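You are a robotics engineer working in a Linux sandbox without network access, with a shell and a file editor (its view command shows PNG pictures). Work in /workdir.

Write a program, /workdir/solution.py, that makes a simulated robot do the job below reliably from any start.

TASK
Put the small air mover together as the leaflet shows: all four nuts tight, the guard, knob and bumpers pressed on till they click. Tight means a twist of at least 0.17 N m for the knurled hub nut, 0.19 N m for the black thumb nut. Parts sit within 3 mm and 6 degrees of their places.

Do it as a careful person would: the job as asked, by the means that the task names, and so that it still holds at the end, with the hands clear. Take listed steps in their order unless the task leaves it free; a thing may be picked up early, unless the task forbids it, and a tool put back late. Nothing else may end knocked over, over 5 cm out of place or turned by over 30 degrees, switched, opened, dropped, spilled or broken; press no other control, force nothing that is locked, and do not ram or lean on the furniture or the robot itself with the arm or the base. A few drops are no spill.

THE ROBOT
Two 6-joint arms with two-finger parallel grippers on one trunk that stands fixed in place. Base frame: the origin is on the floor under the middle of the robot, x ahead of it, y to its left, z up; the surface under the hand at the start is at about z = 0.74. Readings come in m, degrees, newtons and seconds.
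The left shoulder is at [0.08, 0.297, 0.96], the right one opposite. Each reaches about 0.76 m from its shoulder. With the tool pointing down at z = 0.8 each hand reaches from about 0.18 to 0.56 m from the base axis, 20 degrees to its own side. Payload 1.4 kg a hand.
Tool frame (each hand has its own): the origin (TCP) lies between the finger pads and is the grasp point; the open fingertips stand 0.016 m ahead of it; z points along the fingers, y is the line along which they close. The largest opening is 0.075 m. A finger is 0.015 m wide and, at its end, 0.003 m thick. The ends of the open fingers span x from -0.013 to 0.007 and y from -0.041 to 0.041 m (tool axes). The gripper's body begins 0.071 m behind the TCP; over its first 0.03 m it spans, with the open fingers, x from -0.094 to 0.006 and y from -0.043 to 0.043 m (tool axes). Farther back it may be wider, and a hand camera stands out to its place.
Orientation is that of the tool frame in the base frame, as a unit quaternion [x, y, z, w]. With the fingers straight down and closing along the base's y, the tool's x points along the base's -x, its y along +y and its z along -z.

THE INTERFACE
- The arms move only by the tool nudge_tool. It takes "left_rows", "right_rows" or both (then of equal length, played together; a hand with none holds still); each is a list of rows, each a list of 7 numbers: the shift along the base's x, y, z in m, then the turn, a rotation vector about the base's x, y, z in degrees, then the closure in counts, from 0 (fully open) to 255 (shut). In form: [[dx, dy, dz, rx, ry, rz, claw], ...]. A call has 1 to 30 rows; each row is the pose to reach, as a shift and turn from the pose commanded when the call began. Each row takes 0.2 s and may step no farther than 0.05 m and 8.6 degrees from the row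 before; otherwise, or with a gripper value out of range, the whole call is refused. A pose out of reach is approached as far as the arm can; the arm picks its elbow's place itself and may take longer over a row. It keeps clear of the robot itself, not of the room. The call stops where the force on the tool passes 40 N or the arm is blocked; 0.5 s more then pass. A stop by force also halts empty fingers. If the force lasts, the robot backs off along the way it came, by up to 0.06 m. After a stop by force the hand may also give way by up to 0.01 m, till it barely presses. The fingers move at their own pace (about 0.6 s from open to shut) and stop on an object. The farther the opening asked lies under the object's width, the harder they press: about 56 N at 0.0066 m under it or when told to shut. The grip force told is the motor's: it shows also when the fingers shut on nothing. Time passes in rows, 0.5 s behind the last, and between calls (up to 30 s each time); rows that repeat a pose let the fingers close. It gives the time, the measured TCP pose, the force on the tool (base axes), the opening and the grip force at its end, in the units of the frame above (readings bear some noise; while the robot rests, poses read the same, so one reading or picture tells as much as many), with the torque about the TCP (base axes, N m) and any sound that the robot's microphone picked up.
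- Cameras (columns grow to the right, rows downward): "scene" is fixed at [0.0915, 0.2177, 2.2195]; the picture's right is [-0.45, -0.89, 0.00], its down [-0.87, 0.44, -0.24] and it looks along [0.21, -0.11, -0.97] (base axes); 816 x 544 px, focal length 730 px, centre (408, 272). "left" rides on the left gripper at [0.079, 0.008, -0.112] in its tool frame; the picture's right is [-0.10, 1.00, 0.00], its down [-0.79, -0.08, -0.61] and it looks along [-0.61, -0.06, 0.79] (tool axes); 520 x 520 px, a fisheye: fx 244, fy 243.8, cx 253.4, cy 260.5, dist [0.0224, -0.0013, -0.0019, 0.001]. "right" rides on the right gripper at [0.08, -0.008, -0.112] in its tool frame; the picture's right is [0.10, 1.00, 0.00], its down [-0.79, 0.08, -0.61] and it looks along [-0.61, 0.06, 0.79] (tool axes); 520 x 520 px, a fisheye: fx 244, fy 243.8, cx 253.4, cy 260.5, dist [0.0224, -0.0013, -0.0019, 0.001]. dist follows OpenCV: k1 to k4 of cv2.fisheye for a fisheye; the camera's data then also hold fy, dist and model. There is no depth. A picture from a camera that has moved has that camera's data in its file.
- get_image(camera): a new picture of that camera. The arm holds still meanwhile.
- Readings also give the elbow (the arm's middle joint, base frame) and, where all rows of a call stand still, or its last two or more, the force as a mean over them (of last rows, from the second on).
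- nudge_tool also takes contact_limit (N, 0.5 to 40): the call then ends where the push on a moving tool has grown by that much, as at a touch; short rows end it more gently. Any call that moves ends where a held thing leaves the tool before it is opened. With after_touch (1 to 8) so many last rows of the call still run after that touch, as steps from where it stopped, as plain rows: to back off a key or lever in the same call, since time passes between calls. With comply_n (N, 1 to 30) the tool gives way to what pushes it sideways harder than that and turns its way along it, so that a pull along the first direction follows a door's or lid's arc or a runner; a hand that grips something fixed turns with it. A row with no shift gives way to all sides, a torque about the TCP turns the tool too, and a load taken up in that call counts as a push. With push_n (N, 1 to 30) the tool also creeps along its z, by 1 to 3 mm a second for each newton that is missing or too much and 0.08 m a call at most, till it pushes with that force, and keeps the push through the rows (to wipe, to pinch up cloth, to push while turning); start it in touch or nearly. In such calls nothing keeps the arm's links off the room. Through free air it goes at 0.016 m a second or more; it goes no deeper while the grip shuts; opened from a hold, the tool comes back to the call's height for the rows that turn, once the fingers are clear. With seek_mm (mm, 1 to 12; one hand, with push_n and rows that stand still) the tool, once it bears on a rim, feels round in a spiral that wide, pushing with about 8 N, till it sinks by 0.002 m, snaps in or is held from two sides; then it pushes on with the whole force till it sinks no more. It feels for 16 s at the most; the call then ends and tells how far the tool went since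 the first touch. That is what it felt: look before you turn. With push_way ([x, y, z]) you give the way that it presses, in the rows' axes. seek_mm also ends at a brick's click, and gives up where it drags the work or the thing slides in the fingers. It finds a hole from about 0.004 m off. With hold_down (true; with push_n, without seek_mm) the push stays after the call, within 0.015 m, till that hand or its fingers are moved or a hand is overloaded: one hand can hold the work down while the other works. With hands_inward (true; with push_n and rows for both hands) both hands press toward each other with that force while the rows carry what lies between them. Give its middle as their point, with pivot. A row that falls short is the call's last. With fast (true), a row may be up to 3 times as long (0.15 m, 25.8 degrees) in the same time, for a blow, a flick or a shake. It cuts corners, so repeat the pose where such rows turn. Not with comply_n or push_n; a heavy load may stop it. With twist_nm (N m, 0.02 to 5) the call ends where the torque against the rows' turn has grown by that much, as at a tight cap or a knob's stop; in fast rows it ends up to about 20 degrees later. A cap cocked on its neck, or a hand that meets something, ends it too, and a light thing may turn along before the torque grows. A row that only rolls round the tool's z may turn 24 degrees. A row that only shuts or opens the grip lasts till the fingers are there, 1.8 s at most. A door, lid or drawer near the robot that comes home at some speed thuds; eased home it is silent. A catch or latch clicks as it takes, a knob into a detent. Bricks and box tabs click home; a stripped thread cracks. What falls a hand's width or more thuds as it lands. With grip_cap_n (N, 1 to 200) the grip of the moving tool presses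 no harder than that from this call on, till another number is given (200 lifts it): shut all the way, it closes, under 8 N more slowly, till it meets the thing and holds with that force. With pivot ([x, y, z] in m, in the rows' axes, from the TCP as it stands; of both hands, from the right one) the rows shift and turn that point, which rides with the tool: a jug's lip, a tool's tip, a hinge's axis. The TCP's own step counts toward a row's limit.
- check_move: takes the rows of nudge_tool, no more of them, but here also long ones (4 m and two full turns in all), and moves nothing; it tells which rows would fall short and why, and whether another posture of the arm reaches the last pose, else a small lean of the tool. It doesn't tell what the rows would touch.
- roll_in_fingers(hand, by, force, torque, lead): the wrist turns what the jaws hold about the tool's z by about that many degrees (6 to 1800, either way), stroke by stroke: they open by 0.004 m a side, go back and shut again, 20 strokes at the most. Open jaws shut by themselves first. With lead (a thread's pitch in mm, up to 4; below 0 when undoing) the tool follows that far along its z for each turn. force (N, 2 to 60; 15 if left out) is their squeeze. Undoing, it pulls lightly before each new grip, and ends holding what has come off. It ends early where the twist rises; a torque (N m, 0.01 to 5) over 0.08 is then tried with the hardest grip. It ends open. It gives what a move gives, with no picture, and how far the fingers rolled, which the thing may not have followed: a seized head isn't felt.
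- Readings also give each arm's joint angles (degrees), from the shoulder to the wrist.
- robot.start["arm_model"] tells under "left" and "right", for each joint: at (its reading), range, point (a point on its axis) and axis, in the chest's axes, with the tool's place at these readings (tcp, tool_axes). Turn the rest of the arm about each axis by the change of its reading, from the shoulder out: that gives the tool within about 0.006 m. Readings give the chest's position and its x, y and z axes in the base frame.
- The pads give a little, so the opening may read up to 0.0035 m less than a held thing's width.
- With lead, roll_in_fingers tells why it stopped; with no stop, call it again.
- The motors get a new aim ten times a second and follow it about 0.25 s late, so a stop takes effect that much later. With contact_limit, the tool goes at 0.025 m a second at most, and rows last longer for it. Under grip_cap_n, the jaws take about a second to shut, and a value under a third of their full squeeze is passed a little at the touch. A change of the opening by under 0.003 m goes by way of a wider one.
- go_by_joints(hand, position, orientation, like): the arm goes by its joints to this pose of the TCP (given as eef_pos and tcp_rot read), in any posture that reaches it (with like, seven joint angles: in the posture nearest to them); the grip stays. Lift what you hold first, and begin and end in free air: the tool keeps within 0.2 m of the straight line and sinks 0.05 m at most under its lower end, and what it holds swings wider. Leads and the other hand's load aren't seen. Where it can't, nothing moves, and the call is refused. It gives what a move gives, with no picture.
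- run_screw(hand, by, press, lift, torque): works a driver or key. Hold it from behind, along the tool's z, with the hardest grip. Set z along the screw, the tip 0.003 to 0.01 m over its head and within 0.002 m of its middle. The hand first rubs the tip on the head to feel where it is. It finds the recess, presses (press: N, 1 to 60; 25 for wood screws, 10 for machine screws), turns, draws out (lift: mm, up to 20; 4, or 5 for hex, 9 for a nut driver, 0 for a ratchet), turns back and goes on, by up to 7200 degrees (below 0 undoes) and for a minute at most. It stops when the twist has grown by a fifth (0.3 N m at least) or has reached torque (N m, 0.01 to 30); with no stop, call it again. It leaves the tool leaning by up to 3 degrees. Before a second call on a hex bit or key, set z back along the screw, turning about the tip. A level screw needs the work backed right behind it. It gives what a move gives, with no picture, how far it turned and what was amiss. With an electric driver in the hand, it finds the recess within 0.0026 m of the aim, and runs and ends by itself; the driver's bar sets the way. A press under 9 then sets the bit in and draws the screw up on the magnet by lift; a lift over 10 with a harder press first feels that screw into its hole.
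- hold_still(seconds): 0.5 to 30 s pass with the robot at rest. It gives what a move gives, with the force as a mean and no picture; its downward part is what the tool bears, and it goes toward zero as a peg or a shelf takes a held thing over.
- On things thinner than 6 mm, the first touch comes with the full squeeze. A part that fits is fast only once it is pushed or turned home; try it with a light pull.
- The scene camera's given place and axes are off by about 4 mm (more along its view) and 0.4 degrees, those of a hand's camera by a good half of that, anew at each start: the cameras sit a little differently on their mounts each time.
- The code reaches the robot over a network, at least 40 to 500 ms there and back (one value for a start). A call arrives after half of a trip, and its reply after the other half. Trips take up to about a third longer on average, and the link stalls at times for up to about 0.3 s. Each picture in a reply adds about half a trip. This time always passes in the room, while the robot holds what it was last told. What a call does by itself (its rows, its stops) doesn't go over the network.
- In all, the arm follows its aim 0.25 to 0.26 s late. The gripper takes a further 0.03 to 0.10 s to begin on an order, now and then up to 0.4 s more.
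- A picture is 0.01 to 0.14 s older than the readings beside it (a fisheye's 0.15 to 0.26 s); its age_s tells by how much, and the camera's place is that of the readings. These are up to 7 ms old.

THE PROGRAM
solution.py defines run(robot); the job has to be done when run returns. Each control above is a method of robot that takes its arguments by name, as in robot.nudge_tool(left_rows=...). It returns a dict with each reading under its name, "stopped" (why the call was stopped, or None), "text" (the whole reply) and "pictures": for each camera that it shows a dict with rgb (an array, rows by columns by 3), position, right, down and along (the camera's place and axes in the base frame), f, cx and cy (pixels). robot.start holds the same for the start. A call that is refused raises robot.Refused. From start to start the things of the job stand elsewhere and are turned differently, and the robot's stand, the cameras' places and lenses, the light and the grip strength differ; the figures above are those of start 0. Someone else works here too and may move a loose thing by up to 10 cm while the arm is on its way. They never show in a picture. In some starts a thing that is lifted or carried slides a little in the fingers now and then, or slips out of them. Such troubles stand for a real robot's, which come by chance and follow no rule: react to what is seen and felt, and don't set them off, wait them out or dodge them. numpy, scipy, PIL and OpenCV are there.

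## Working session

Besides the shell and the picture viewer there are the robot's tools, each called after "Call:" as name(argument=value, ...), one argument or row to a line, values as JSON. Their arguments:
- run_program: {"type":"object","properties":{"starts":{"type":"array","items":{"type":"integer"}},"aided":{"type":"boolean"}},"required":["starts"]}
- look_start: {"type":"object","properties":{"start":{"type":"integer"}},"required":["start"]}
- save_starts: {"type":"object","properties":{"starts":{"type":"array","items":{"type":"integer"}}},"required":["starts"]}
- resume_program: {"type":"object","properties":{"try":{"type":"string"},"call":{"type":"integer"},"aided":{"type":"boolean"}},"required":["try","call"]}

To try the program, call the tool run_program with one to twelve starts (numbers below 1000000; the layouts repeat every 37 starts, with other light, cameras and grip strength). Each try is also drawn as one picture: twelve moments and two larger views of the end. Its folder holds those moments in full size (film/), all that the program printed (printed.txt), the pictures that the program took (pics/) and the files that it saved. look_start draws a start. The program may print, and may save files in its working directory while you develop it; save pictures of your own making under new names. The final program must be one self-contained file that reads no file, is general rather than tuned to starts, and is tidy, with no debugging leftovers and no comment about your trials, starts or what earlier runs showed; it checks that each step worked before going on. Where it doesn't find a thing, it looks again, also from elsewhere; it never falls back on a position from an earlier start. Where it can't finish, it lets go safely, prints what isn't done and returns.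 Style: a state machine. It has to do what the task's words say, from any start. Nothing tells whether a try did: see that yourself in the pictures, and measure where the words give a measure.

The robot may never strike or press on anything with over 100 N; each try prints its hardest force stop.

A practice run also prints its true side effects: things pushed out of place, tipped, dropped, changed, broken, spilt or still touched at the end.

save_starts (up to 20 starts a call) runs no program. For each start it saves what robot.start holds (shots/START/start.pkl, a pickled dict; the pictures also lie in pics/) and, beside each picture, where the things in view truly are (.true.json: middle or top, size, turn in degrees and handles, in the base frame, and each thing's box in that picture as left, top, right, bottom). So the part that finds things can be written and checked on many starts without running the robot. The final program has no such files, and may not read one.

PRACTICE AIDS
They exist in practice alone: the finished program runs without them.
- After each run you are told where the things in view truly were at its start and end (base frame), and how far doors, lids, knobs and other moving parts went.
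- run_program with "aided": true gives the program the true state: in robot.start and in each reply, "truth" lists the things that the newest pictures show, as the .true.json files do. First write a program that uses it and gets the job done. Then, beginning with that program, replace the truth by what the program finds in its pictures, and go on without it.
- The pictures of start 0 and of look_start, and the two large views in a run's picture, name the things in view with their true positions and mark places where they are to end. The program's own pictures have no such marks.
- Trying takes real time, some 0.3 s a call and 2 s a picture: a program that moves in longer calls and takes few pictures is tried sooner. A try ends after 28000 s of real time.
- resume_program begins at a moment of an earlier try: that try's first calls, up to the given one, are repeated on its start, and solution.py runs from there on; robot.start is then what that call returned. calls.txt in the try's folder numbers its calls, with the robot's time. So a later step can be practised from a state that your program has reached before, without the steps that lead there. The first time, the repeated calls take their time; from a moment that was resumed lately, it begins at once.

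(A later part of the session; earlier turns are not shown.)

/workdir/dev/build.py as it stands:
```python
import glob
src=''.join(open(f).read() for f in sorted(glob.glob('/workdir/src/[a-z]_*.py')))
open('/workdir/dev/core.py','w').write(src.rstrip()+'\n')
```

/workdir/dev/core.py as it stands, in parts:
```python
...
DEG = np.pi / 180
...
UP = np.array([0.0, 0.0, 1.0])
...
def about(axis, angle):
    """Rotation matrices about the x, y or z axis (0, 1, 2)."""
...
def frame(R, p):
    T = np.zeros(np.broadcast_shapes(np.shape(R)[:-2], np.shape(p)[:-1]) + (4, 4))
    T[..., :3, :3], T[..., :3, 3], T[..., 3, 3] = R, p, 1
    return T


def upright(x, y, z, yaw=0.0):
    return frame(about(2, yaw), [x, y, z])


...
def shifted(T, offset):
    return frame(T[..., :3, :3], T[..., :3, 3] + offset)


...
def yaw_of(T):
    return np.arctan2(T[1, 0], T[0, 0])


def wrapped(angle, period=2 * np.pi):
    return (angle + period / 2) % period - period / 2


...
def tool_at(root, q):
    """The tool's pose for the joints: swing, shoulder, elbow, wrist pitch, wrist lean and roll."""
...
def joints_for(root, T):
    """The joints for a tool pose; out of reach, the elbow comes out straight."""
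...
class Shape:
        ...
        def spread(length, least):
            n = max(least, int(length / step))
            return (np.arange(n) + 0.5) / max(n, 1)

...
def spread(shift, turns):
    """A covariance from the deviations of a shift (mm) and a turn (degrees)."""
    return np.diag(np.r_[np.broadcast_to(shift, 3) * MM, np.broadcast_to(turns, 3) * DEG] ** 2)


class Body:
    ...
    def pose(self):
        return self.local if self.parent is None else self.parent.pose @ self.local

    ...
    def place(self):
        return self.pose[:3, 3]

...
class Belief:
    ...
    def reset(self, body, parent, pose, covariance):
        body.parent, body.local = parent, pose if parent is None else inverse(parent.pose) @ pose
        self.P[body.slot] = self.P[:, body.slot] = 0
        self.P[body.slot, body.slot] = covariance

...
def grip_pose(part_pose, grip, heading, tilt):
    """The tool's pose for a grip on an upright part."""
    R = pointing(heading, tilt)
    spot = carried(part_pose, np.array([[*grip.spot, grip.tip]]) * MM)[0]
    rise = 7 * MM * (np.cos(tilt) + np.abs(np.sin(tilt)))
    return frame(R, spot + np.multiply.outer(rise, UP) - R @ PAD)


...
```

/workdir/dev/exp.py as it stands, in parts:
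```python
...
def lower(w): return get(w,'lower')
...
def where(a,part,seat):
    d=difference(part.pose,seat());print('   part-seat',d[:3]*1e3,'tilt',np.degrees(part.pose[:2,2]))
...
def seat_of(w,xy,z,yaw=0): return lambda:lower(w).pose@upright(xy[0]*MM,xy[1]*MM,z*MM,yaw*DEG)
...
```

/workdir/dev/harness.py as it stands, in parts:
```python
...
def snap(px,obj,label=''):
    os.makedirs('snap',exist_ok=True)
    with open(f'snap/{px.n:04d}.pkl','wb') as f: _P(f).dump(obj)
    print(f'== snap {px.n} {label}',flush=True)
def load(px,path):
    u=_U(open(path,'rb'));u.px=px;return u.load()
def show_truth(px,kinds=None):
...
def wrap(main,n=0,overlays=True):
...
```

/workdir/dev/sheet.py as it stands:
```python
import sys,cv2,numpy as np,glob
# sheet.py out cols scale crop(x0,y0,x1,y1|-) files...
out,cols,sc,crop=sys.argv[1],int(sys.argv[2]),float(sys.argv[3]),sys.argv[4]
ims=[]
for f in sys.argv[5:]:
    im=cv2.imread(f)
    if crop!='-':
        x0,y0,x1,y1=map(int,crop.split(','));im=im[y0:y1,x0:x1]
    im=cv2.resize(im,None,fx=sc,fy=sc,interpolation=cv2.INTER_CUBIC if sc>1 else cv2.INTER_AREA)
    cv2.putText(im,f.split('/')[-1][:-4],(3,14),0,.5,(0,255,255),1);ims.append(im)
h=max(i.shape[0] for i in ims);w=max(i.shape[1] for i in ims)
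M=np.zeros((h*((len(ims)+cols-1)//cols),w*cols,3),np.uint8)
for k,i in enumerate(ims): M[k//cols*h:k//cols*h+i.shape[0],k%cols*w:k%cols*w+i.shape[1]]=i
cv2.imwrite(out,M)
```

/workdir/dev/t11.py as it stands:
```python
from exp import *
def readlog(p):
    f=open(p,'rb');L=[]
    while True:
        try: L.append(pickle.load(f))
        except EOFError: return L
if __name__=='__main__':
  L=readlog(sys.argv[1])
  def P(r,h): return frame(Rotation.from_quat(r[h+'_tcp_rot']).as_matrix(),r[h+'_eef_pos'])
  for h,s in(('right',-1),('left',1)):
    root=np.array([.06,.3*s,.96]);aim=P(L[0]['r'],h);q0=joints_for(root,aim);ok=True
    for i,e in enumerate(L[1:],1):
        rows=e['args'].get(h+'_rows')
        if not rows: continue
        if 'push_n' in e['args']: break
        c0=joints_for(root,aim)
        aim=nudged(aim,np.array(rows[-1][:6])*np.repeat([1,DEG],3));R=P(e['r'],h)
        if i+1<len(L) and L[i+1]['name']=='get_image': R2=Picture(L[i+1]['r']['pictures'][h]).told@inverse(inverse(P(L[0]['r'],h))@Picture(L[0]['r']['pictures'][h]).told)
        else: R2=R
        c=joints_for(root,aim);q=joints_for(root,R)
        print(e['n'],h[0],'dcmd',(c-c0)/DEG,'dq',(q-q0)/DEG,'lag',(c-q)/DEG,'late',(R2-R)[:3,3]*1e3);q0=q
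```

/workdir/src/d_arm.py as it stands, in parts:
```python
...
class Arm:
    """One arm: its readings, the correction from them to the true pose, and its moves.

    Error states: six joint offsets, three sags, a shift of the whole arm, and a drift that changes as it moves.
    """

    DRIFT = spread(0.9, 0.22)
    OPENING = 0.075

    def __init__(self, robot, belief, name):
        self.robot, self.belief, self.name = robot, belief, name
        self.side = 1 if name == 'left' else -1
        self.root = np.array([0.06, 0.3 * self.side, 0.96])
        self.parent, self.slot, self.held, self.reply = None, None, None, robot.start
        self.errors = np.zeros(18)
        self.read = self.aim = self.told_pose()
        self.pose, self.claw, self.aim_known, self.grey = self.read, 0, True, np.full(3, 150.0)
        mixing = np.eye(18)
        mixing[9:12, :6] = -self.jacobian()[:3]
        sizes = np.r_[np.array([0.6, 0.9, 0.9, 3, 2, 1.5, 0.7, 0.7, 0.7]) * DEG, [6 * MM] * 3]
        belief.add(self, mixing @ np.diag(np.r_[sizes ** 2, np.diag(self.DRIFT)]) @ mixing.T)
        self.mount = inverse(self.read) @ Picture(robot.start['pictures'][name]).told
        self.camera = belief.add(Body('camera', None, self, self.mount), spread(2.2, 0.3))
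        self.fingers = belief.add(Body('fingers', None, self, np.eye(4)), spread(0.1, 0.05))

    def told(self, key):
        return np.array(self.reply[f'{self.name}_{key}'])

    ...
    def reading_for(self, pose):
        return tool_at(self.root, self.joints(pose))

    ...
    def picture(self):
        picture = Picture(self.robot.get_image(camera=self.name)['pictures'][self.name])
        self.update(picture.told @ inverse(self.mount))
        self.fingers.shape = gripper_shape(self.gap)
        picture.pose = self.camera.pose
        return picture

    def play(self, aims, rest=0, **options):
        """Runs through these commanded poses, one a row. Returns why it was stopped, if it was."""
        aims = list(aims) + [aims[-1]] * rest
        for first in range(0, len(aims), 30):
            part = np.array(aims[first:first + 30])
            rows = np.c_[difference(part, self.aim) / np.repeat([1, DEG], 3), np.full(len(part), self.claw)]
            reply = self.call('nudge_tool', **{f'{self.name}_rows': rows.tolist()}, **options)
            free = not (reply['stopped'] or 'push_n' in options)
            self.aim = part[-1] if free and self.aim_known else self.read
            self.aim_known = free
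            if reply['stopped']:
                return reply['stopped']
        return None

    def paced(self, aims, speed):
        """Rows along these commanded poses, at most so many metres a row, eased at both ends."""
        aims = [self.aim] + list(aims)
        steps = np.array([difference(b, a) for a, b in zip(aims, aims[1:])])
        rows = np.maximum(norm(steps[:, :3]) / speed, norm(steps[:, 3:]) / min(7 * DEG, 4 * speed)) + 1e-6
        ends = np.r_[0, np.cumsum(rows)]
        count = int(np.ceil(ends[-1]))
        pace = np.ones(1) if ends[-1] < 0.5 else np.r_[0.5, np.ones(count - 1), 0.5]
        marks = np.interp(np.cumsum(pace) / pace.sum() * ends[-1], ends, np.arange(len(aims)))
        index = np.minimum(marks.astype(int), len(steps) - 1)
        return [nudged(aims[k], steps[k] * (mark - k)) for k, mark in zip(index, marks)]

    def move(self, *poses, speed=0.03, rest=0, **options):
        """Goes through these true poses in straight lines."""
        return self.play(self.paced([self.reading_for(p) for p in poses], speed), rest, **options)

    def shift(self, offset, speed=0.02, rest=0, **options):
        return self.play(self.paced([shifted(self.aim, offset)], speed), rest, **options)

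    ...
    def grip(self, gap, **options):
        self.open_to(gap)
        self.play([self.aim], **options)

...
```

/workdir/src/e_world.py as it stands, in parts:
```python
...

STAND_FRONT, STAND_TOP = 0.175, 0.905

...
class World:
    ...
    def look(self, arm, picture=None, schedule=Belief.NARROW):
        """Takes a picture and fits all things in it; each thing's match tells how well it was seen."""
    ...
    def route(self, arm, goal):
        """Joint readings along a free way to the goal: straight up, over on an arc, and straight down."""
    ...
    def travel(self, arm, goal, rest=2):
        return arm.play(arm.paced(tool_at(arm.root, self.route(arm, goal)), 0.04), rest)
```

Call:
resume_program(
  try="008_start1",
  call=116,
  aided=true,
)

```text
start 1: the program ran to its end; ended at 300 s after 16 calls; force stops 0; side effects: wa hub is still touched; picture: runs/009_start1/film.png
truly, at the start (base frame, m): lower fan shell middle [0.385, -0.078, 0.792], turned -89.0 degrees; rubber motor mount middle [0.308, 0.101, 0.747], turned -76.0 degrees; rubber motor mount middle [0.271, 0.29, 0.747], turned -141.0 degrees; rubber motor mount middle [0.353, 0.097, 0.747], turned -170.0 degrees; fan motor middle [0.307, -0.321, 0.771], turned -140.0 degrees; white impeller middle [0.521, -0.322, 0.754], turned -103.0 degrees; green capacitor middle [0.352, -0.43, 0.763], turned 79.0 degrees; snout grille middle [0.535, -0.435, 0.784], turned -90.0 degrees; upper fan shell middle [0.476, 0.237, 0.771], turned -90.0 degrees; knurled hub nut middle [0.403, -0.288, 0.747], turned -176.0 degrees; inlet guard middle [0.392, -0.547, 0.753], turned -70.0 degrees; yellow speed knob middle [0.541, 0.059, 0.749], turned -60.0 degrees; black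 thumb nut middle [0.3, 0.181, 0.748], turned -179.0 degrees; black thumb nut middle [0.593, 0.074, 0.748], turned 66.0 degrees; black thumb nut middle [0.437, 0.084, 0.748], turned -37.0 degrees; rubber bumper middle [0.243, 0.154, 0.749], turned -41.0 degrees
truly, at the end (base frame, m): lower fan shell middle [0.385, -0.078, 0.792], turned -89.0 degrees; rubber motor mount middle [0.451, -0.055, 0.754], turned -115.0 degrees; rubber motor mount middle [0.387, -0.02, 0.754], turned 170.0 degrees; rubber motor mount middle [0.388, -0.092, 0.754], turned 180.0 degrees; fan motor middle [0.419, -0.056, 0.793], turned -89.0 degrees; white impeller middle [0.409, -0.055, 0.803], turned -53.0 degrees; green capacitor middle [0.352, -0.43, 0.763], turned 79.0 degrees; snout grille middle [0.535, -0.435, 0.784], turned -90.0 degrees; upper fan shell middle [0.544, 0.198, 0.771], turned -89.0 degrees; knurled hub nut middle [0.409, -0.056, 0.826], turned 127.0 degrees; inlet guard middle [0.392, -0.547, 0.753], turned -70.0 degrees; yellow speed knob middle [0.541, 0.059, 0.749], turned -60.0 degrees; black thumb nut middle [0.3, 0.181, 0.748], turned -179.0 degrees; black thumb nut middle [0.593, 0.074, 0.748], turned 66.0 degrees; black thumb nut middle [0.437, 0.084, 0.748], turned -37.0 degrees; rubber bumper middle [0.243, 0.154, 0.749], turned -41.0 degrees
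[('stopped', 'the arm has no room for the strokes'), ('clock', 300.2), ('fingers rolled', 63.0), ('strokes', 4)]
  TRUTH lower [408.89 -54.28 740.  ] yaw -89 ; motor [ 1.9  -0.22 21.  ] yaw-0 tilt0 ; impeller [ 1.72  0.08 49.  ] yaw36 tilt0 ; hub nut [ 1.72  0.08 79.  ] yaw-144 tilt0
END calls 132 real 113 cpu 7
```

```bash
cd /workdir/runs/009_start1; cut -c1-500 out.txt; cd /workdir/dev; python - <<'E'
from t11 import *
L=readlog('../runs/009_start1/log.pkl')
for e in L:
    if e['name']=='roll_in_fingers': print(e['r']['text'][:1500])
E
cd /workdir/runs/009_start1; python ../../dev/sheet.py ../../v/a.png 2 1.3 270,280,770,720 ov/1*.jpg
```

```text
PICK hub nut right tilt 0.0 hd 20.0 20.0 cost 1.93 Grip(spot=(0, 0), tip=3, width=24, slack=14, across=None)
  #117 t256 r 11r [  -0.31 -234.82  -68.29] 19d c126.0  -> [ 396.5 -294.4  787.3] F[-4.8  0.8  0.6] Mz-0.01 g38.1/0  
  #118 look r fin0.85/38 low0.65/374 mou0.00/7 mot0.15/56 imp0.80/175 upp0.13/237 hub0.65/50
  #119 t259 r 3r [ -0.49  -0.52 -19.12] 0d c126.0  -> [ 396.2 -294.6  768.9] F[0.4 0.9 1.4] Mz-0.03 g38.1/0  
  #120 t260 r 4r [  6.29   6.54 -10.07] 0d c126.0  -> [ 402.2 -289.4  758.3] F[-2.5 -1.   2.1] Mz0.03 g38.1/0  
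   off [0.28 1.55 0.64]
  #121 look r fin0.83/38 low0.57/229 mou0.33/12 mot0.13/45 imp0.74/155 upp0.10/102 hub0.38/50
  #122 t262 r 1r [0. 0. 0.] 0d c201.0  -> [ 402.8 -289.4  758.2] F[-4.3  0.4  1.5] Mz0.01 g21.4/44  
   held [-0.15  0.   18.47]
  #123 t263 r 4r [ 0.  0. 20.] 0d c201.0  -> [ 403.9 -289.3  774.6] F[ 1.2  0.1 -2.6] Mz0.02 g21.4/44  
  #124 t266 r 11r [ -3.56 231.76  89.53] 1d c201.0  -> [400.3 -56.9 868.3] F[-6.  -2.7 -1.5] Mz0.04 g21.8/44  
  #125 look r fin0.79/37 low0.73/468 imp0.84/174 upp0.04/370 hub*0.27/38
   held [-1.13 -0.   18.54] tilt [-0.2  -0.88 -0.  ]
  #126 t268 r 3r [ -0.54  -0.71 -12.41] 1d c201.0  -> [398.8 -58.9 857.9] F[-0.4 -1.3  2. ] Mz-0.03 g21.8/44  
  #127 t270 r 5r [ 5.9   8.42 -8.23] 0d c201.0  -> [403.8 -52.3 847.9] F[-5.8 -3.2 -0.3] Mz0.01 g21.8/44  
  #128 look r fin0.79/38 low0.71/508 imp0.84/172 upp0.04/304 hub*0.30/38
   part-seat [-0.06 -3.3  13.87] tilt [-0.46  0.49]
  #129 t272 r 4r [ 0.25  3.14 -7.86] 0d c201.0  -> [404.9 -48.2 841.2] F[-0.3 -1.3  1.6] Mz0.04 g21.8/44  
   part-seat [0.84 0.95 6.84] tilt [-0.62  0.45]
  #130 look r fin0.77/37 low0.71/506 imp0.82/171 upp0.04/279 hub*0.26/41
   part-seat [1.15 0.55 6.78] tilt [-0.62  0.44]
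== snap 130 nut on shaft
  #131 t300 r roll_in_fingers {'hand': 'right', 'by': 360, 'force': 15, 'torque': 0.2, 'lead': 1.25} -> [407.4 -46.4 839.2] F[-6.4 -3.3 -0.4] Mz0.09 g21.9/11 STOP the arm has no room for the strokes fingers rolled: 63.0 | strokes: 4 | stopped: the arm has no room for the strokes
[('stopped', 'the arm has no room for the strokes'), ('clock', 300.2), ('fingers rolled', 63.0), ('strokes', 4)]
  TRUTH lower [408.89 -54.28 740.  ] yaw -89 ; motor [ 1.9  -0.22 21.  ] yaw-0 tilt0 ; impeller [ 1.72  0.08 49.  ] yaw36 tilt0 ; hub nut [ 1.72  0.08 79.  ] yaw-144 tilt0
END calls 132 real 113 cpu 7
clock: 300.2
left_eef_pos: [0.2716, 0.4569, 0.9597]
left_tcp_rot: [-0.225, 0.973, -0.011, 0.051]
left_wrist_force: [-0.2, 0.2, -0.3]
left_wrist_torque: [0.03, 0.03, 0.01]
left_finger_gap: 0.0297
left_grip_force: 0.1
left_joint angles: [-37.0, 3.3, 0.0, 105.2, 66.7, 86.5, -10.8]
left_elbow: [0.0884, 0.321, 1.2239]
right_eef_pos: [0.4074, -0.0464, 0.8392]
right_tcp_rot: [0.62, 0.784, 0.018, -0.008]
right_wrist_force: [-6.4, -3.3, -0.4]
right_wrist_torque: [0.12, 0.02, 0.09]
right_finger_gap: 0.0219
right_grip_force: 10.6
right_joint angles: [29.9, 35.9, 0.0, 90.2, 52.2, 88.4, 106.5]
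right_elbow: [0.209, -0.2129, 1.1765]
chest position: [-0.0, 0.0001, 0.96]
chest axes: [[1.0, 0.0, -0.0001], [0.0, 1.0, 0.0], [0.0001, 0.0, 1.0]]
fingers rolled: 63.0
strokes: 4
stopped: the arm has no room for the strokes
```

View /workdir/v/a.png

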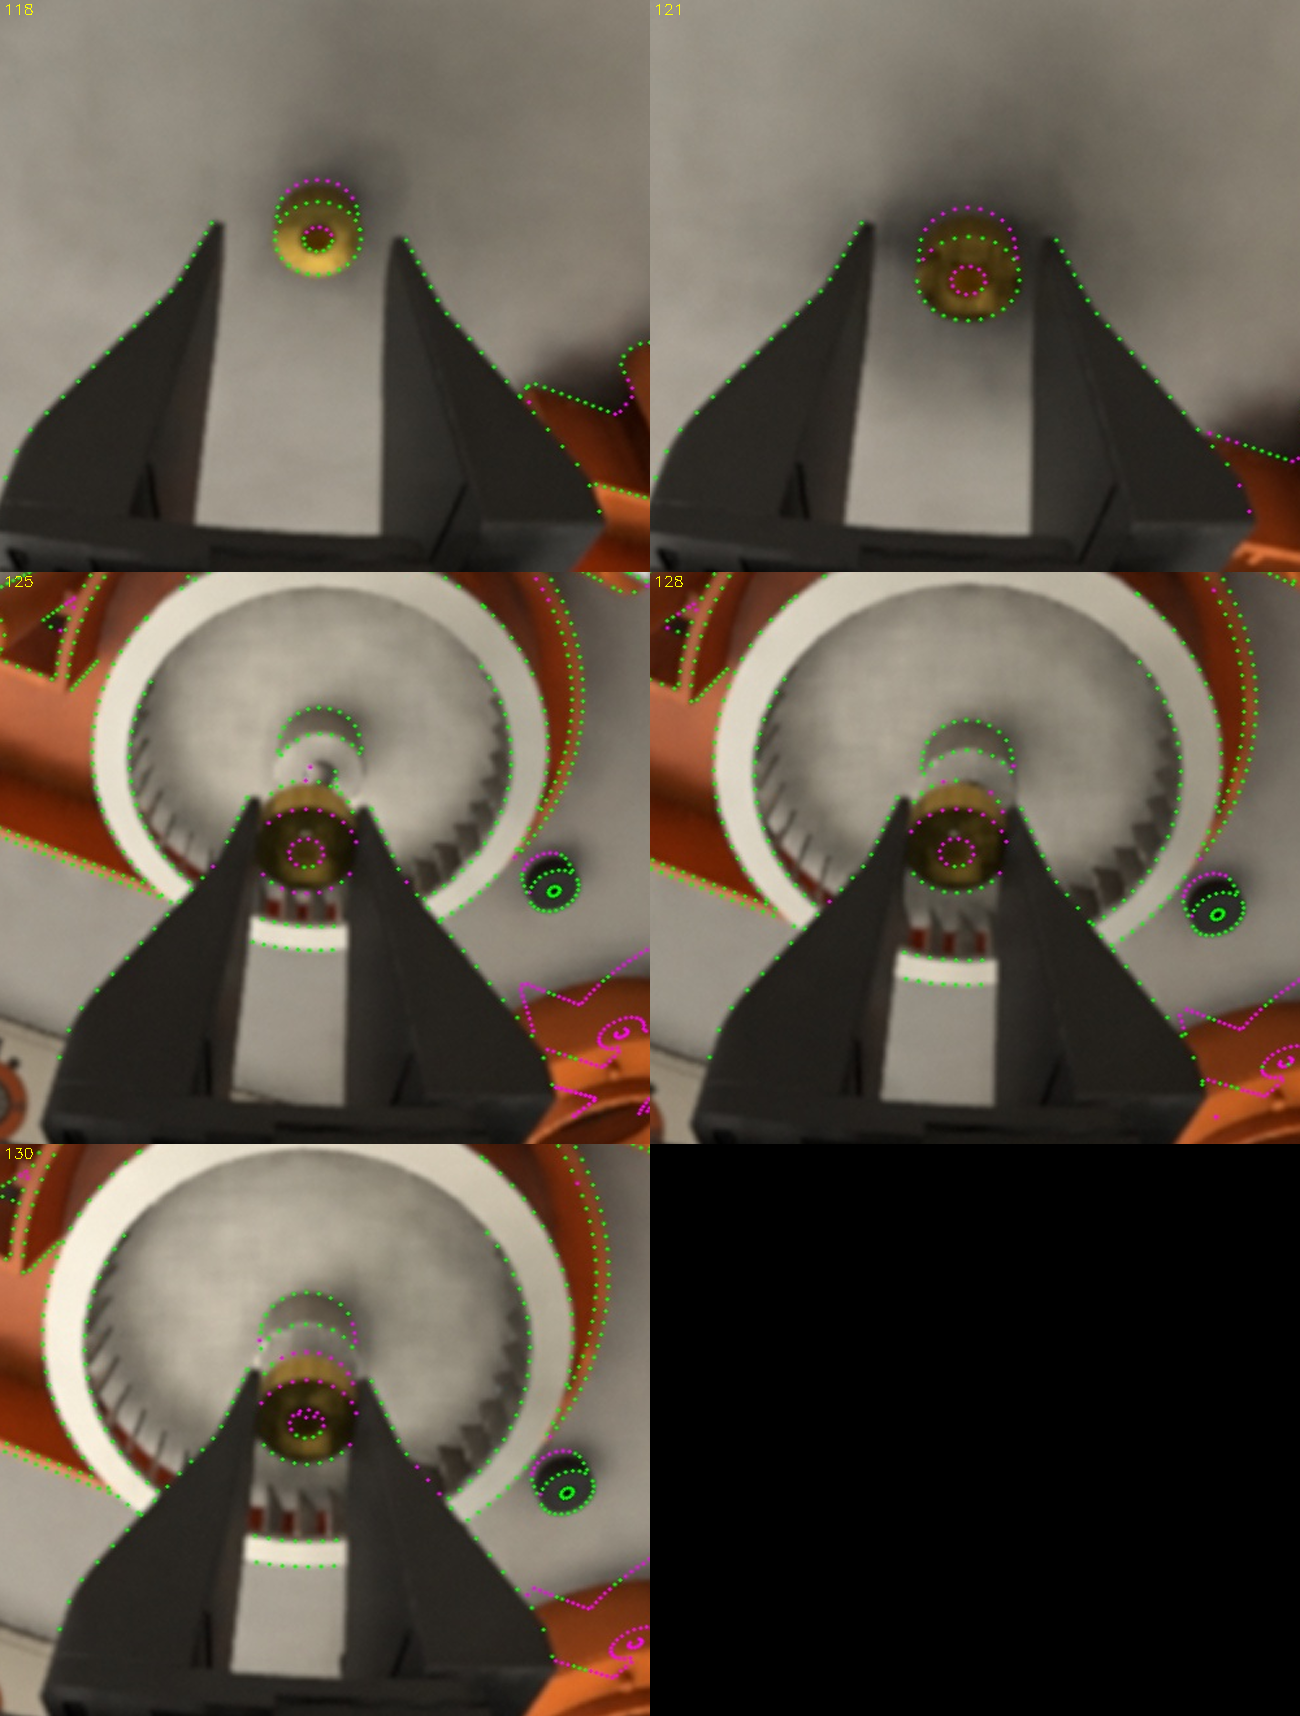

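```bash
cd /workdir/src; python - <<'E'
s=open('d_arm.py').read()
s=s.replace("""            free = not (reply['stopped'] or 'push_n' in options)
            self.aim = part[-1] if free and self.aim_known else self.read
            self.aim_known = free
""","""            self.aim = self.read if reply['stopped'] or 'push_n' in options else part[-1]
""")
s=s.replace("self.pose, self.claw, self.aim_known, self.grey = self.read, 0, True, np.full(3, 150.0)","self.pose, self.claw, self.grey = self.read, 0, np.full(3, 150.0)")
s=s.replace("""    def paced(self""","""    def relax(self):
        \"\"\"In free air the joints trail their command by no more than their friction allows.\"\"\"
        q = joints_for(self.root, self.read)
        self.aim = tool_at(self.root, q + np.clip(joints_for(self.root, self.aim) - q, -self.LAG, self.LAG))

    def paced(self""")
s=s.replace("    OPENING = 0.075\n","    LAG = np.array([0.1, 0.4, 0.3, 0.65, 0.55, 0.65]) * DEG\n    OPENING = 0.075\n")
open('d_arm.py','w').write(s)
s=open('e_world.py').read()
s=s.replace("""        return arm.play(arm.paced(tool_at(arm.root, self.route(arm, goal)), 0.04), rest)""","""        stopped = arm.play(arm.paced(tool_at(arm.root, self.route(arm, goal)), 0.04), rest)
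        arm.relax()
        return stopped""")
s=s.replace("STAND_FRONT, STAND_TOP = 0.175, 0.905","STAND_FRONT, STAND_TOP = 0.165, 0.905")
open('e_world.py','w').write(s)
E
cd ../dev; python build.py; cat >> exp.py <<'E'
def swung(pose,centre,ang,dz=0):
    T=frame(about(2,ang),centre+dz*UP)@frame(np.eye(3),-centre);return T@pose
def arc(a,pose,centre,a0,a1,dz0=0,dz1=0,step=8):
    n=int(np.ceil(abs(a1-a0)/DEG/step));f=np.arange(1,n+1)/n
    return [a.reading_for(swung(pose,centre,a0+(a1-a0)*k,dz0+(dz1-dz0)*k)) for k in f]
E
cat > /workdir/solution.py <<'E'
import sys;sys.path.insert(0,'/workdir/dev')
from exp import *
def main(px):
    w,plan=load(px,'/workdir/runs/009_start1/snap/0130.pkl');a=plan.arm;part=a.held;seat=seat_of(w,O,71.7)
    a.aim=a.read
    for k in range(4):
        a.shift(-.002*UP,.004,1);where(a,part,seat)
    a.picture();show_truth(px,['hub nut'])
    a.shift(.003*UP,.004,1);where(a,part,seat)
    a.grip(.034);a.shift(.02*UP,.01,1);a.relax();a.held=None
    w.belief.reset(part,lower(w),part.pose@upright(0,0,-.018),spread(1,1));a.picture();show_truth(px,['hub nut'])
    z=[t for t in px.truth if 'hub' in t['name']][0]['foot_top_z'][0]
    c=np.r_[get2(w).place[:2],z];base=grip_pose(upright(*c),plan.grip,35*DEG,0.)
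    a.move(swung(base,c,80*DEG,.015),speed=.03);a.move(swung(base,c,80*DEG),speed=.008,rest=1)
    for k in range(8):
        a.grip(0,grip_cap_n=15)
        r=a.play(arc(a,base,c,80*DEG,-80*DEG),twist_nm=.3)
        print('   M',a.told('wrist_torque'),'heading',(yaw_of(a.pose)/DEG+180)%360)
        a.grip(.034);a.picture();show_truth(px,['hub nut','impeller'])
        if r: break
        z=[t for t in px.truth if 'hub' in t['name']][0]['foot_top_z'][0];dz=z-c[2];c[2]=z;base=shifted(base,dz*UP)
        a.play(arc(a,base,c,-80*DEG,80*DEG,step=20),1,fast=True)
    snap(px,(w,plan),'turned')
def get2(w): return [b for b in w.things if b.kind=='impeller'][0]
run=wrap(main,130)
E
```

```text
(no output)
```

Call:
resume_program(
  try="009_start1",
  call=130,
  aided=true,
)

```text
start 1: the program ran to its end; ended at 366 s after 51 calls; force stops 0; side effects: none; picture: runs/010_start1/film.png
truly, at the start (base frame, m): lower fan shell middle [0.385, -0.078, 0.792], turned -89.0 degrees; rubber motor mount middle [0.308, 0.101, 0.747], turned -76.0 degrees; rubber motor mount middle [0.271, 0.29, 0.747], turned -141.0 degrees; rubber motor mount middle [0.353, 0.097, 0.747], turned -170.0 degrees; fan motor middle [0.307, -0.321, 0.771], turned -140.0 degrees; white impeller middle [0.521, -0.322, 0.754], turned -103.0 degrees; green capacitor middle [0.352, -0.43, 0.763], turned 79.0 degrees; snout grille middle [0.535, -0.435, 0.784], turned -90.0 degrees; upper fan shell middle [0.476, 0.237, 0.771], turned -90.0 degrees; knurled hub nut middle [0.403, -0.288, 0.747], turned -176.0 degrees; inlet guard middle [0.392, -0.547, 0.753], turned -70.0 degrees; yellow speed knob middle [0.541, 0.059, 0.749], turned -60.0 degrees; black thumb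 nut middle [0.3, 0.181, 0.748], turned -179.0 degrees; black thumb nut middle [0.593, 0.074, 0.748], turned 66.0 degrees; black thumb nut middle [0.437, 0.084, 0.748], turned -37.0 degrees; rubber bumper middle [0.243, 0.154, 0.749], turned -41.0 degrees
truly, at the end (base frame, m): lower fan shell middle [0.385, -0.078, 0.792], turned -89.0 degrees; rubber motor mount middle [0.451, -0.055, 0.754], turned -117.0 degrees; fan motor middle [0.419, -0.055, 0.792], turned -90.0 degrees; white impeller middle [0.408, -0.055, 0.803], turned -51.0 degrees; green capacitor middle [0.352, -0.43, 0.763], turned 79.0 degrees; snout grille middle [0.535, -0.435, 0.784], turned -90.0 degrees; upper fan shell middle [0.544, 0.198, 0.771], turned -89.0 degrees; knurled hub nut middle [0.409, -0.055, 0.822], turned 75.0 degrees; inlet guard middle [0.392, -0.547, 0.753], turned -70.0 degrees; yellow speed knob middle [0.541, 0.059, 0.749], turned -60.0 degrees; black thumb nut middle [0.3, 0.181, 0.748], turned -179.0 degrees; black thumb nut middle [0.593, 0.074, 0.748], turned 66.0 degrees; black thumb nut middle [0.437, 0.084, 0.748], turned -37.0 degrees; rubber bumper middle [0.243, 0.154, 0.749], turned -41.0 degrees; rubber bumper middle [0.313, 0.335, 0.749], turned -119.0 degrees; rubber bumper middle [0.23, -0.046, 0.749], turned -119.0 degrees
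  #181 t366 r 9r [-1.99  1.16 -4.09] 160d c139.0 {'fast': True} -> [404.  -51.7 833.1] F[ 5.9  4.2 -0.7] Mz0.0 g33.9/0  
== snap 181 turned
END calls 181 real 281 cpu 2
```

```bash
cd /workdir/runs/010_start1; cut -c1-300 out.txt
```

```text
  #131 t274 r 3r [ 0.  0. -2.] 0d c201.0  -> [405.2 -48.4 840.1] F[3.  0.  4.5] Mz0.02 g21.4/44  
   part-seat [1.39 0.57 5.55] tilt [-0.56  0.44]
  #132 t275 r 3r [ 0.  0. -2.] 0d c201.0  -> [405.  -48.5 839.6] F[5.9 1.9 9.5] Mz0.03 g21.4/44  
   part-seat [1.19 0.47 5.06] tilt [-0.56  0.44]
  #133 t276 r 3r [ 0.  0. -2.] 0d c201.0  -> [405.  -48.7 838.7] F[ 0.1 -0.8  9.3] Mz0.06 g21.4/44  
   part-seat [1.14 0.29 4.16] tilt [-0.45  0.46]
  #134 t277 r 3r [ 0.  0. -2.] 0d c201.0  -> [404.8 -48.8 838.2] F[-1.7 -1.5 10.1] Mz0.03 g21.4/44  
   part-seat [0.97 0.19 3.67] tilt [-0.56  0.44]
  TRUTH lower [408.89 -54.28 740.  ] yaw -89 ; hub nut [ 1.72  0.08 79.  ] yaw-90 tilt0
  #136 t279 r 3r [0. 0. 3.] 0d c201.0  -> [404.7 -48.7 838.8] F[2.1 0.5 9.5] Mz0.03 g21.4/44  
   part-seat [0.9  0.31 4.26] tilt [-0.67  0.41]
  #137 t280 r 1r [0. 0. 0.] 0d c139.0  -> [405.4 -48.1 835.9] F[-1.7 -1.5  1.5] Mz-0.03 g34.3/0  
  #138 t281 r 5r [ 0.  0. 20.] 0d c139.0  -> [405.5 -48.  850.3] F[ 1.3  0.5 -2.4] Mz0.02 g34.3/0  
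  TRUTH lower [408.89 -54.28 740.  ] yaw -89 ; hub nut [ 1.72  0.08 79.  ] yaw-90 tilt0
  #140 t285 r 15r [-1.24 -0.03 -0.08] 94d c139.0  -> [402.5 -50.6 851.8] F[ 4.9  4.6 -0.1] Mz-0.05 g34.3/0  
  #141 t287 r 4r [  0.45  -1.02 -14.71] 0d c139.0  -> [403.5 -49.8 841. ] F[ 0.2 -0.7  1.6] Mz-0.02 g34.3/0  
  #142 t288 r 1r [0. 0. 0.] 0d c255.0 {'grip_cap_n': 15} -> [404.9 -48.7 840.1] F[-4.6 -4.1  0. ] Mz-0.05 g22.0/13  
  #143 t293 r 20r [ 2.   -1.17  3.09] 160d c255.0 {'twist_nm': 0.3} -> [407.7 -49.6 841.8] F[4.3 2.3 1.6] Mz0.06 g22.0/13  
   M [ 0.04 -0.1   0.06] heading 316.6732363740675
  #144 t294 r 1r [0. 0. 0.] 0d c139.0  -> [407.8 -49.7 841.8] F[-1.1 -1.1  0. ] Mz0.04 g33.9/0  
  TRUTH lower [408.89 -54.28 740.  ] yaw -89 ; impeller [ 0.72  0.1  49.  ] yaw35 tilt0 ; hub nut [ 0.72  0.1  79.  ] yaw113 tilt0
  #146 t297 r 9r [-1.94  1.01 -3.04] 160d c139.0 {'fast': True} -> [403.4 -52.1 837.3] F[ 5.4  4.4 -0.8] Mz-0.01 g33.9/0  
  #147 t298 r 1r [0. 0. 0.] 0d c255.0 {'grip_cap_n': 15} -> [406.  -49.9 837.3] F[6.5 3.9 0.8] Mz-0.06 g23.3/15  
  #148 t303 r 20r [ 1.99 -1.15  3.09] 160d c255.0 {'twist_nm': 0.3} -> [406.7 -48.8 839.3] F[ 6.1  3.4 -0.3] Mz0.08 g23.0/14  
   M [-0.01 -0.01  0.08] heading 316.7748844252061
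  #149 t304 r 1r [0. 0. 0.] 0d c139.0  -> [405.5 -50.1 839.8] F[ 5.4  2.7 -0.7] Mz0.04 g33.9/0  
  TRUTH lower [408.89 -54.28 740.  ] yaw -89 ; impeller [ 1.72  0.08 49.  ] yaw37 tilt0 ; hub nut [ 1.72  0.08 78.  ] yaw-34 tilt0
  #151 t306 r 9r [-1.99  1.15 -4.09] 160d c139.0 {'fast': True} -> [404.  -51.8 836.3] F[ 5.6  3.6 -1.1] Mz-0.04 g33.9/0  
  #152 t308 r 1r [0. 0. 0.] 0d c255.0 {'grip_cap_n': 15} -> [405.9 -49.  836.4] F[-0.6 -1.1  0. ] Mz-0.06 g22.9/15  
  #153 t313 r 20r [ 1.99 -1.15  3.09] 160d c255.0 {'twist_nm': 0.3} -> [407.6 -48.8 838.7] F[5.7 2.2 0.5] Mz0.07 g22.9/15  
   M [ 0.08 -0.08  0.07] heading 316.53062445380664
  #154 t314 r 1r [0. 0. 0.] 0d c139.0  -> [406.3 -49.4 838.8] F[ 5.1  3.1 -1.7] Mz0.03 g34.2/0  
  TRUTH lower [408.89 -54.28 740.  ] yaw -89 ; impeller [ 0.72  0.1  49.  ] yaw37 tilt0 ; hub nut [ 0.72  0.1  78.  ] yaw176 tilt0
  #156 t316 r 9r [-1.99  1.15 -3.09] 160d c139.0 {'fast': True} -> [404.2 -52.  836.1] F[ 4.4  3.1 -0.8] Mz-0.05 g34.2/0  
  #157 t318 r 1r [0. 0. 0.] 0d c255.0 {'grip_cap_n': 15} -> [406.5 -50.1 836.9] F[4.5 3.1 0.3] Mz-0.07 g21.7/14  
  #158 t323 r 20r [ 1.99 -1.15  3.09] 160d c255.0 {'twist_nm': 0.3} -> [406.3 -48.8 838.8] F[ 6.3  4.8 -0.8] Mz0.05 g21.7/15  
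   M [0.03 0.09 0.05] heading 316.52479231906386
  #159 t324 r 1r [0. 0. 0.] 0d c139.0  -> [406.3 -48.3 838.8] F[ 2.   2.8 -2.5] Mz0.05 g33.6/0  
  TRUTH lower [408.89 -54.28 740.  ] yaw -89 ; impeller [ 0.72  0.1  49.  ] yaw37 tilt0 ; hub nut [ 0.72  0.1  77.  ] yaw23 tilt0
  #161 t326 r 9r [-1.99  1.15 -4.09] 160d c139.0 {'fast': True} -> [403.8 -52.3 835.4] F[ 5.3  3.5 -1.2] Mz-0.03 g33.6/0  
  #162 t328 r 1r [0. 0. 0.] 0d c255.0 {'grip_cap_n': 15} -> [406.4 -49.5 836.5] F[5.3 3.1 0.1] Mz-0.07 g22.9/15  
  #163 t332 r 20r [ 1.99 -1.15  3.09] 160d c255.0 {'twist_nm': 0.3} -> [407.8 -49.1 838.6] F[4.  2.2 0.3] Mz0.05 g22.1/16  
   M [ 0.08 -0.13  0.05] heading 316.6768456924369
  #164 t333 r 1r [0. 0. 0.] 0d c139.0  -> [405.4 -50.3 837.8] F[ 5.8  2.8 -0.7] Mz0.06 g33.8/0  
  TRUTH lower [408.89 -54.28 740.  ] yaw -89 ; impeller [ 0.72  0.1  49.  ] yaw38 tilt0 ; hub nut [ 0.72  0.1  77.  ] yaw-112 tilt0
  #166 t336 r 9r [-1.99  1.15 -3.09] 160d c139.0 {'fast': True} -> [403.  -51.9 835.3] F[ 5.5  3.7 -1. ] Mz-0.05 g33.8/0  
  #167 t338 r 1r [0. 0. 0.] 0d c255.0 {'grip_cap_n': 15} -> [405.6 -48.9 835.9] F[-2.  -3.6  0.6] Mz-0.06 g23.2/15  
  #168 t342 r 20r [ 1.99 -1.15  3.09] 160d c255.0 {'twist_nm': 0.3} -> [406.8 -48.7 838. ] F[6.6 3.9 0. ] Mz0.05 g23.1/15  
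   M [0.09 0.02 0.05] heading 316.6712526582179
  #169 t343 r 1r [0. 0. 0.] 0d c139.0  -> [406.7 -48.8 838.1] F[ 3.9  2.6 -1.2] Mz0.05 g34.0/0  
  TRUTH lower [408.89 -54.28 740.  ] yaw -89 ; impeller [-0.28  0.12 49.  ] yaw38 tilt0 ; hub nut [ 0.72  0.1  76.  ] yaw97 tilt0
  #171 t346 r 9r [-1.99  1.15 -4.09] 160d c139.0 {'fast': True} -> [403.5 -51.7 834.5] F[ 4.9  4.3 -0.5] Mz-0.03 g34.0/0  
  #172 t347 r 1r [0. 0. 0.] 0d c255.0 {'grip_cap_n': 15} -> [405.4 -49.3 835.1] F[-4.2 -6.1 -0.5] Mz0.0 g23.0/15  
  #173 t352 r 20r [ 1.99 -1.15  3.09] 160d c255.0 {'twist_nm': 0.3} -> [406.7 -48.7 836.8] F[ 5.7  3.5 -0.3] Mz0.07 g22.8/14  
   M [0.07 0.02 0.07] heading 316.78297470401174
  #174 t353 r 1r [0. 0. 0.] 0d c139.0  -> [406.7 -49.4 837. ] F[ 5.3  3.5 -2.2] Mz0.08 g33.8/0  
  TRUTH lower [408.89 -54.28 740.  ] yaw -89 ; impeller [ 0.72  0.1  49.  ] yaw38 tilt0 ; hub nut [ 0.72  0.1  76.  ] yaw-59 tilt0
  #176 t356 r 9r [-1.99  1.15 -3.09] 160d c139.0 {'fast': True} -> [403.6 -52.7 834.2] F[ 3.9  3.1 -0.4] Mz-0.02 g33.8/0  
  #177 t357 r 1r [0. 0. 0.] 0d c255.0 {'grip_cap_n': 15} -> [405.5 -49.  834.6] F[ 0.4 -1.5  0.6] Mz-0.04 g22.6/14  
  #178 t362 r 20r [ 1.99 -1.15  3.09] 160d c255.0 {'twist_nm': 0.3} -> [406.7 -49.1 836.9] F[ 5.5  2.9 -0.5] Mz0.1 g21.9/11  
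   M [0.06 0.   0.1 ] heading 316.67390228217806
  #179 t363 r 1r [0. 0. 0.] 0d c139.0  -> [406.  -49.8 836.9] F[ 4.8  4.3 -2.1] Mz0.04 g33.9/0  
  TRUTH lower [408.89 -54.28 740.  ] yaw -89 ; impeller [ 0.7 -0.9 49. ] yaw38 tilt0 ; hub nut [ 0.72  0.1  75.  ] yaw158 tilt0
  #181 t366 r 9r [-1.99  1.16 -4.09] 160d c139.0 {'fast': True} -> [404.  -51.7 833.1] F[ 5.9  4.2 -0.7] Mz0.0 g33.9/0  
== snap 181 turned
END calls 181 real 281 cpu 2
```

```bash
cat > /workdir/solution.py <<'E'
import sys;sys.path.insert(0,'/workdir/dev')
from exp import *
def tz(px): return [t for t in px.truth if 'hub' in t['name']][0]['foot_top_z'][0]
def main(px):
    w,plan=load(px,'/workdir/runs/010_start1/snap/0181.pkl');a=plan.arm;part=get2(w,'hub nut');seat=seat_of(w,O,71.7)
    w.look(a);z=tz(px);c=np.r_[get2(w,'impeller').place[:2],z];base=grip_pose(upright(*c),plan.grip,35*DEG,0.)
    A=100*DEG
    a.play(arc(a,base,c,80*DEG,A),1)
    for k in range(7):
        a.grip(0,grip_cap_n=15)
        r=a.play(arc(a,base,c,A,-A,step=20),twist_nm=.15,fast=True)
        h=wrapped(yaw_of(a.pose)-np.pi-35*DEG)
        print('   M',a.told('wrist_torque'),'heading',h/DEG)
        if r: break
        a.grip(.034);c[2]-=.0007;base=shifted(base,-.0007*UP)
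        a.play(arc(a,base,c,-A,A,step=22),1,fast=True)
    a.grip(.034);a.picture();show_truth(px,['hub nut','impeller','motor']);snap(px,(w,plan),'snug')
    a.play(arc(a,base,c,h,60*DEG),1);h=60*DEG
    for cap in(15,25,40,56):
        a.grip(0,grip_cap_n=cap)
        for k in range(4):
            a.play(arc(a,base,c,h,h-4*DEG,step=2),2);h-=4*DEG
            print('   cap',cap,'M',a.told('wrist_torque')[2],'lag',(wrapped(yaw_of(a.pose)-np.pi-35*DEG)-h)/DEG)
        a.grip(.034);a.picture();show_truth(px,['hub nut','impeller','motor'])
def get2(w,k): return [b for b in w.things if b.kind==k][0]
run=wrap(main,181)
E
```

```text
(no output)
```

Call:
resume_program(
  try="010_start1",
  call=181,
  aided=true,
)

```text
start 1: the program ran to its end; ended at 458 s after 59 calls; force stops 0; side effects: none; picture: runs/011_start1/film.png
truly, at the start (base frame, m): lower fan shell middle [0.385, -0.078, 0.792], turned -89.0 degrees; rubber motor mount middle [0.308, 0.101, 0.747], turned -76.0 degrees; rubber motor mount middle [0.271, 0.29, 0.747], turned -141.0 degrees; rubber motor mount middle [0.353, 0.097, 0.747], turned -170.0 degrees; fan motor middle [0.307, -0.321, 0.771], turned -140.0 degrees; white impeller middle [0.521, -0.322, 0.754], turned -103.0 degrees; green capacitor middle [0.352, -0.43, 0.763], turned 79.0 degrees; snout grille middle [0.535, -0.435, 0.784], turned -90.0 degrees; upper fan shell middle [0.476, 0.237, 0.771], turned -90.0 degrees; knurled hub nut middle [0.403, -0.288, 0.747], turned -176.0 degrees; inlet guard middle [0.392, -0.547, 0.753], turned -70.0 degrees; yellow speed knob middle [0.541, 0.059, 0.749], turned -60.0 degrees; black thumb nut middle [0.3, 0.181, 0.748], turned -179.0 degrees; black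 thumb nut middle [0.593, 0.074, 0.748], turned 66.0 degrees; black thumb nut middle [0.437, 0.084, 0.748], turned -37.0 degrees; rubber bumper middle [0.243, 0.154, 0.749], turned -41.0 degrees
truly, at the end (base frame, m): lower fan shell middle [0.385, -0.078, 0.792], turned -89.0 degrees; rubber motor mount middle [0.451, -0.055, 0.754], turned -116.0 degrees; fan motor middle [0.419, -0.055, 0.792], turned -90.0 degrees; white impeller middle [0.409, -0.055, 0.803], turned -71.0 degrees; green capacitor middle [0.352, -0.43, 0.763], turned 79.0 degrees; snout grille middle [0.535, -0.435, 0.784], turned -90.0 degrees; upper fan shell middle [0.544, 0.198, 0.771], turned -89.0 degrees; knurled hub nut middle [0.409, -0.055, 0.819], turned 152.0 degrees; inlet guard middle [0.392, -0.547, 0.753], turned -70.0 degrees; yellow speed knob middle [0.541, 0.059, 0.749], turned -60.0 degrees; black thumb nut middle [0.3, 0.181, 0.748], turned -179.0 degrees; black thumb nut middle [0.593, 0.074, 0.748], turned 66.0 degrees; black thumb nut middle [0.437, 0.084, 0.748], turned -37.0 degrees; rubber bumper middle [0.243, 0.154, 0.749], turned -41.0 degrees; rubber bumper middle [0.313, 0.335, 0.749], turned -119.0 degrees; rubber bumper middle [0.23, -0.046, 0.749], turned -119.0 degrees
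  #239 t458 r 1r [0. 0. 0.] 0d c139.0  -> [407.  -48.5 833.3] F[-4.2 -2.5 -0.6] Mz0.06 g34.4/0  
  TRUTH lower [408.89 -54.28 740.  ] yaw -89 ; motor [ 0.72 -0.2  21.  ] yaw-1 tilt0 ; impeller [ 0.72  0.1  49.  ] yaw18 tilt0 ; hub nut [ 0.72  0.1  72.  ] yaw-119 tilt0
END calls 240 real 262 cpu 2
```

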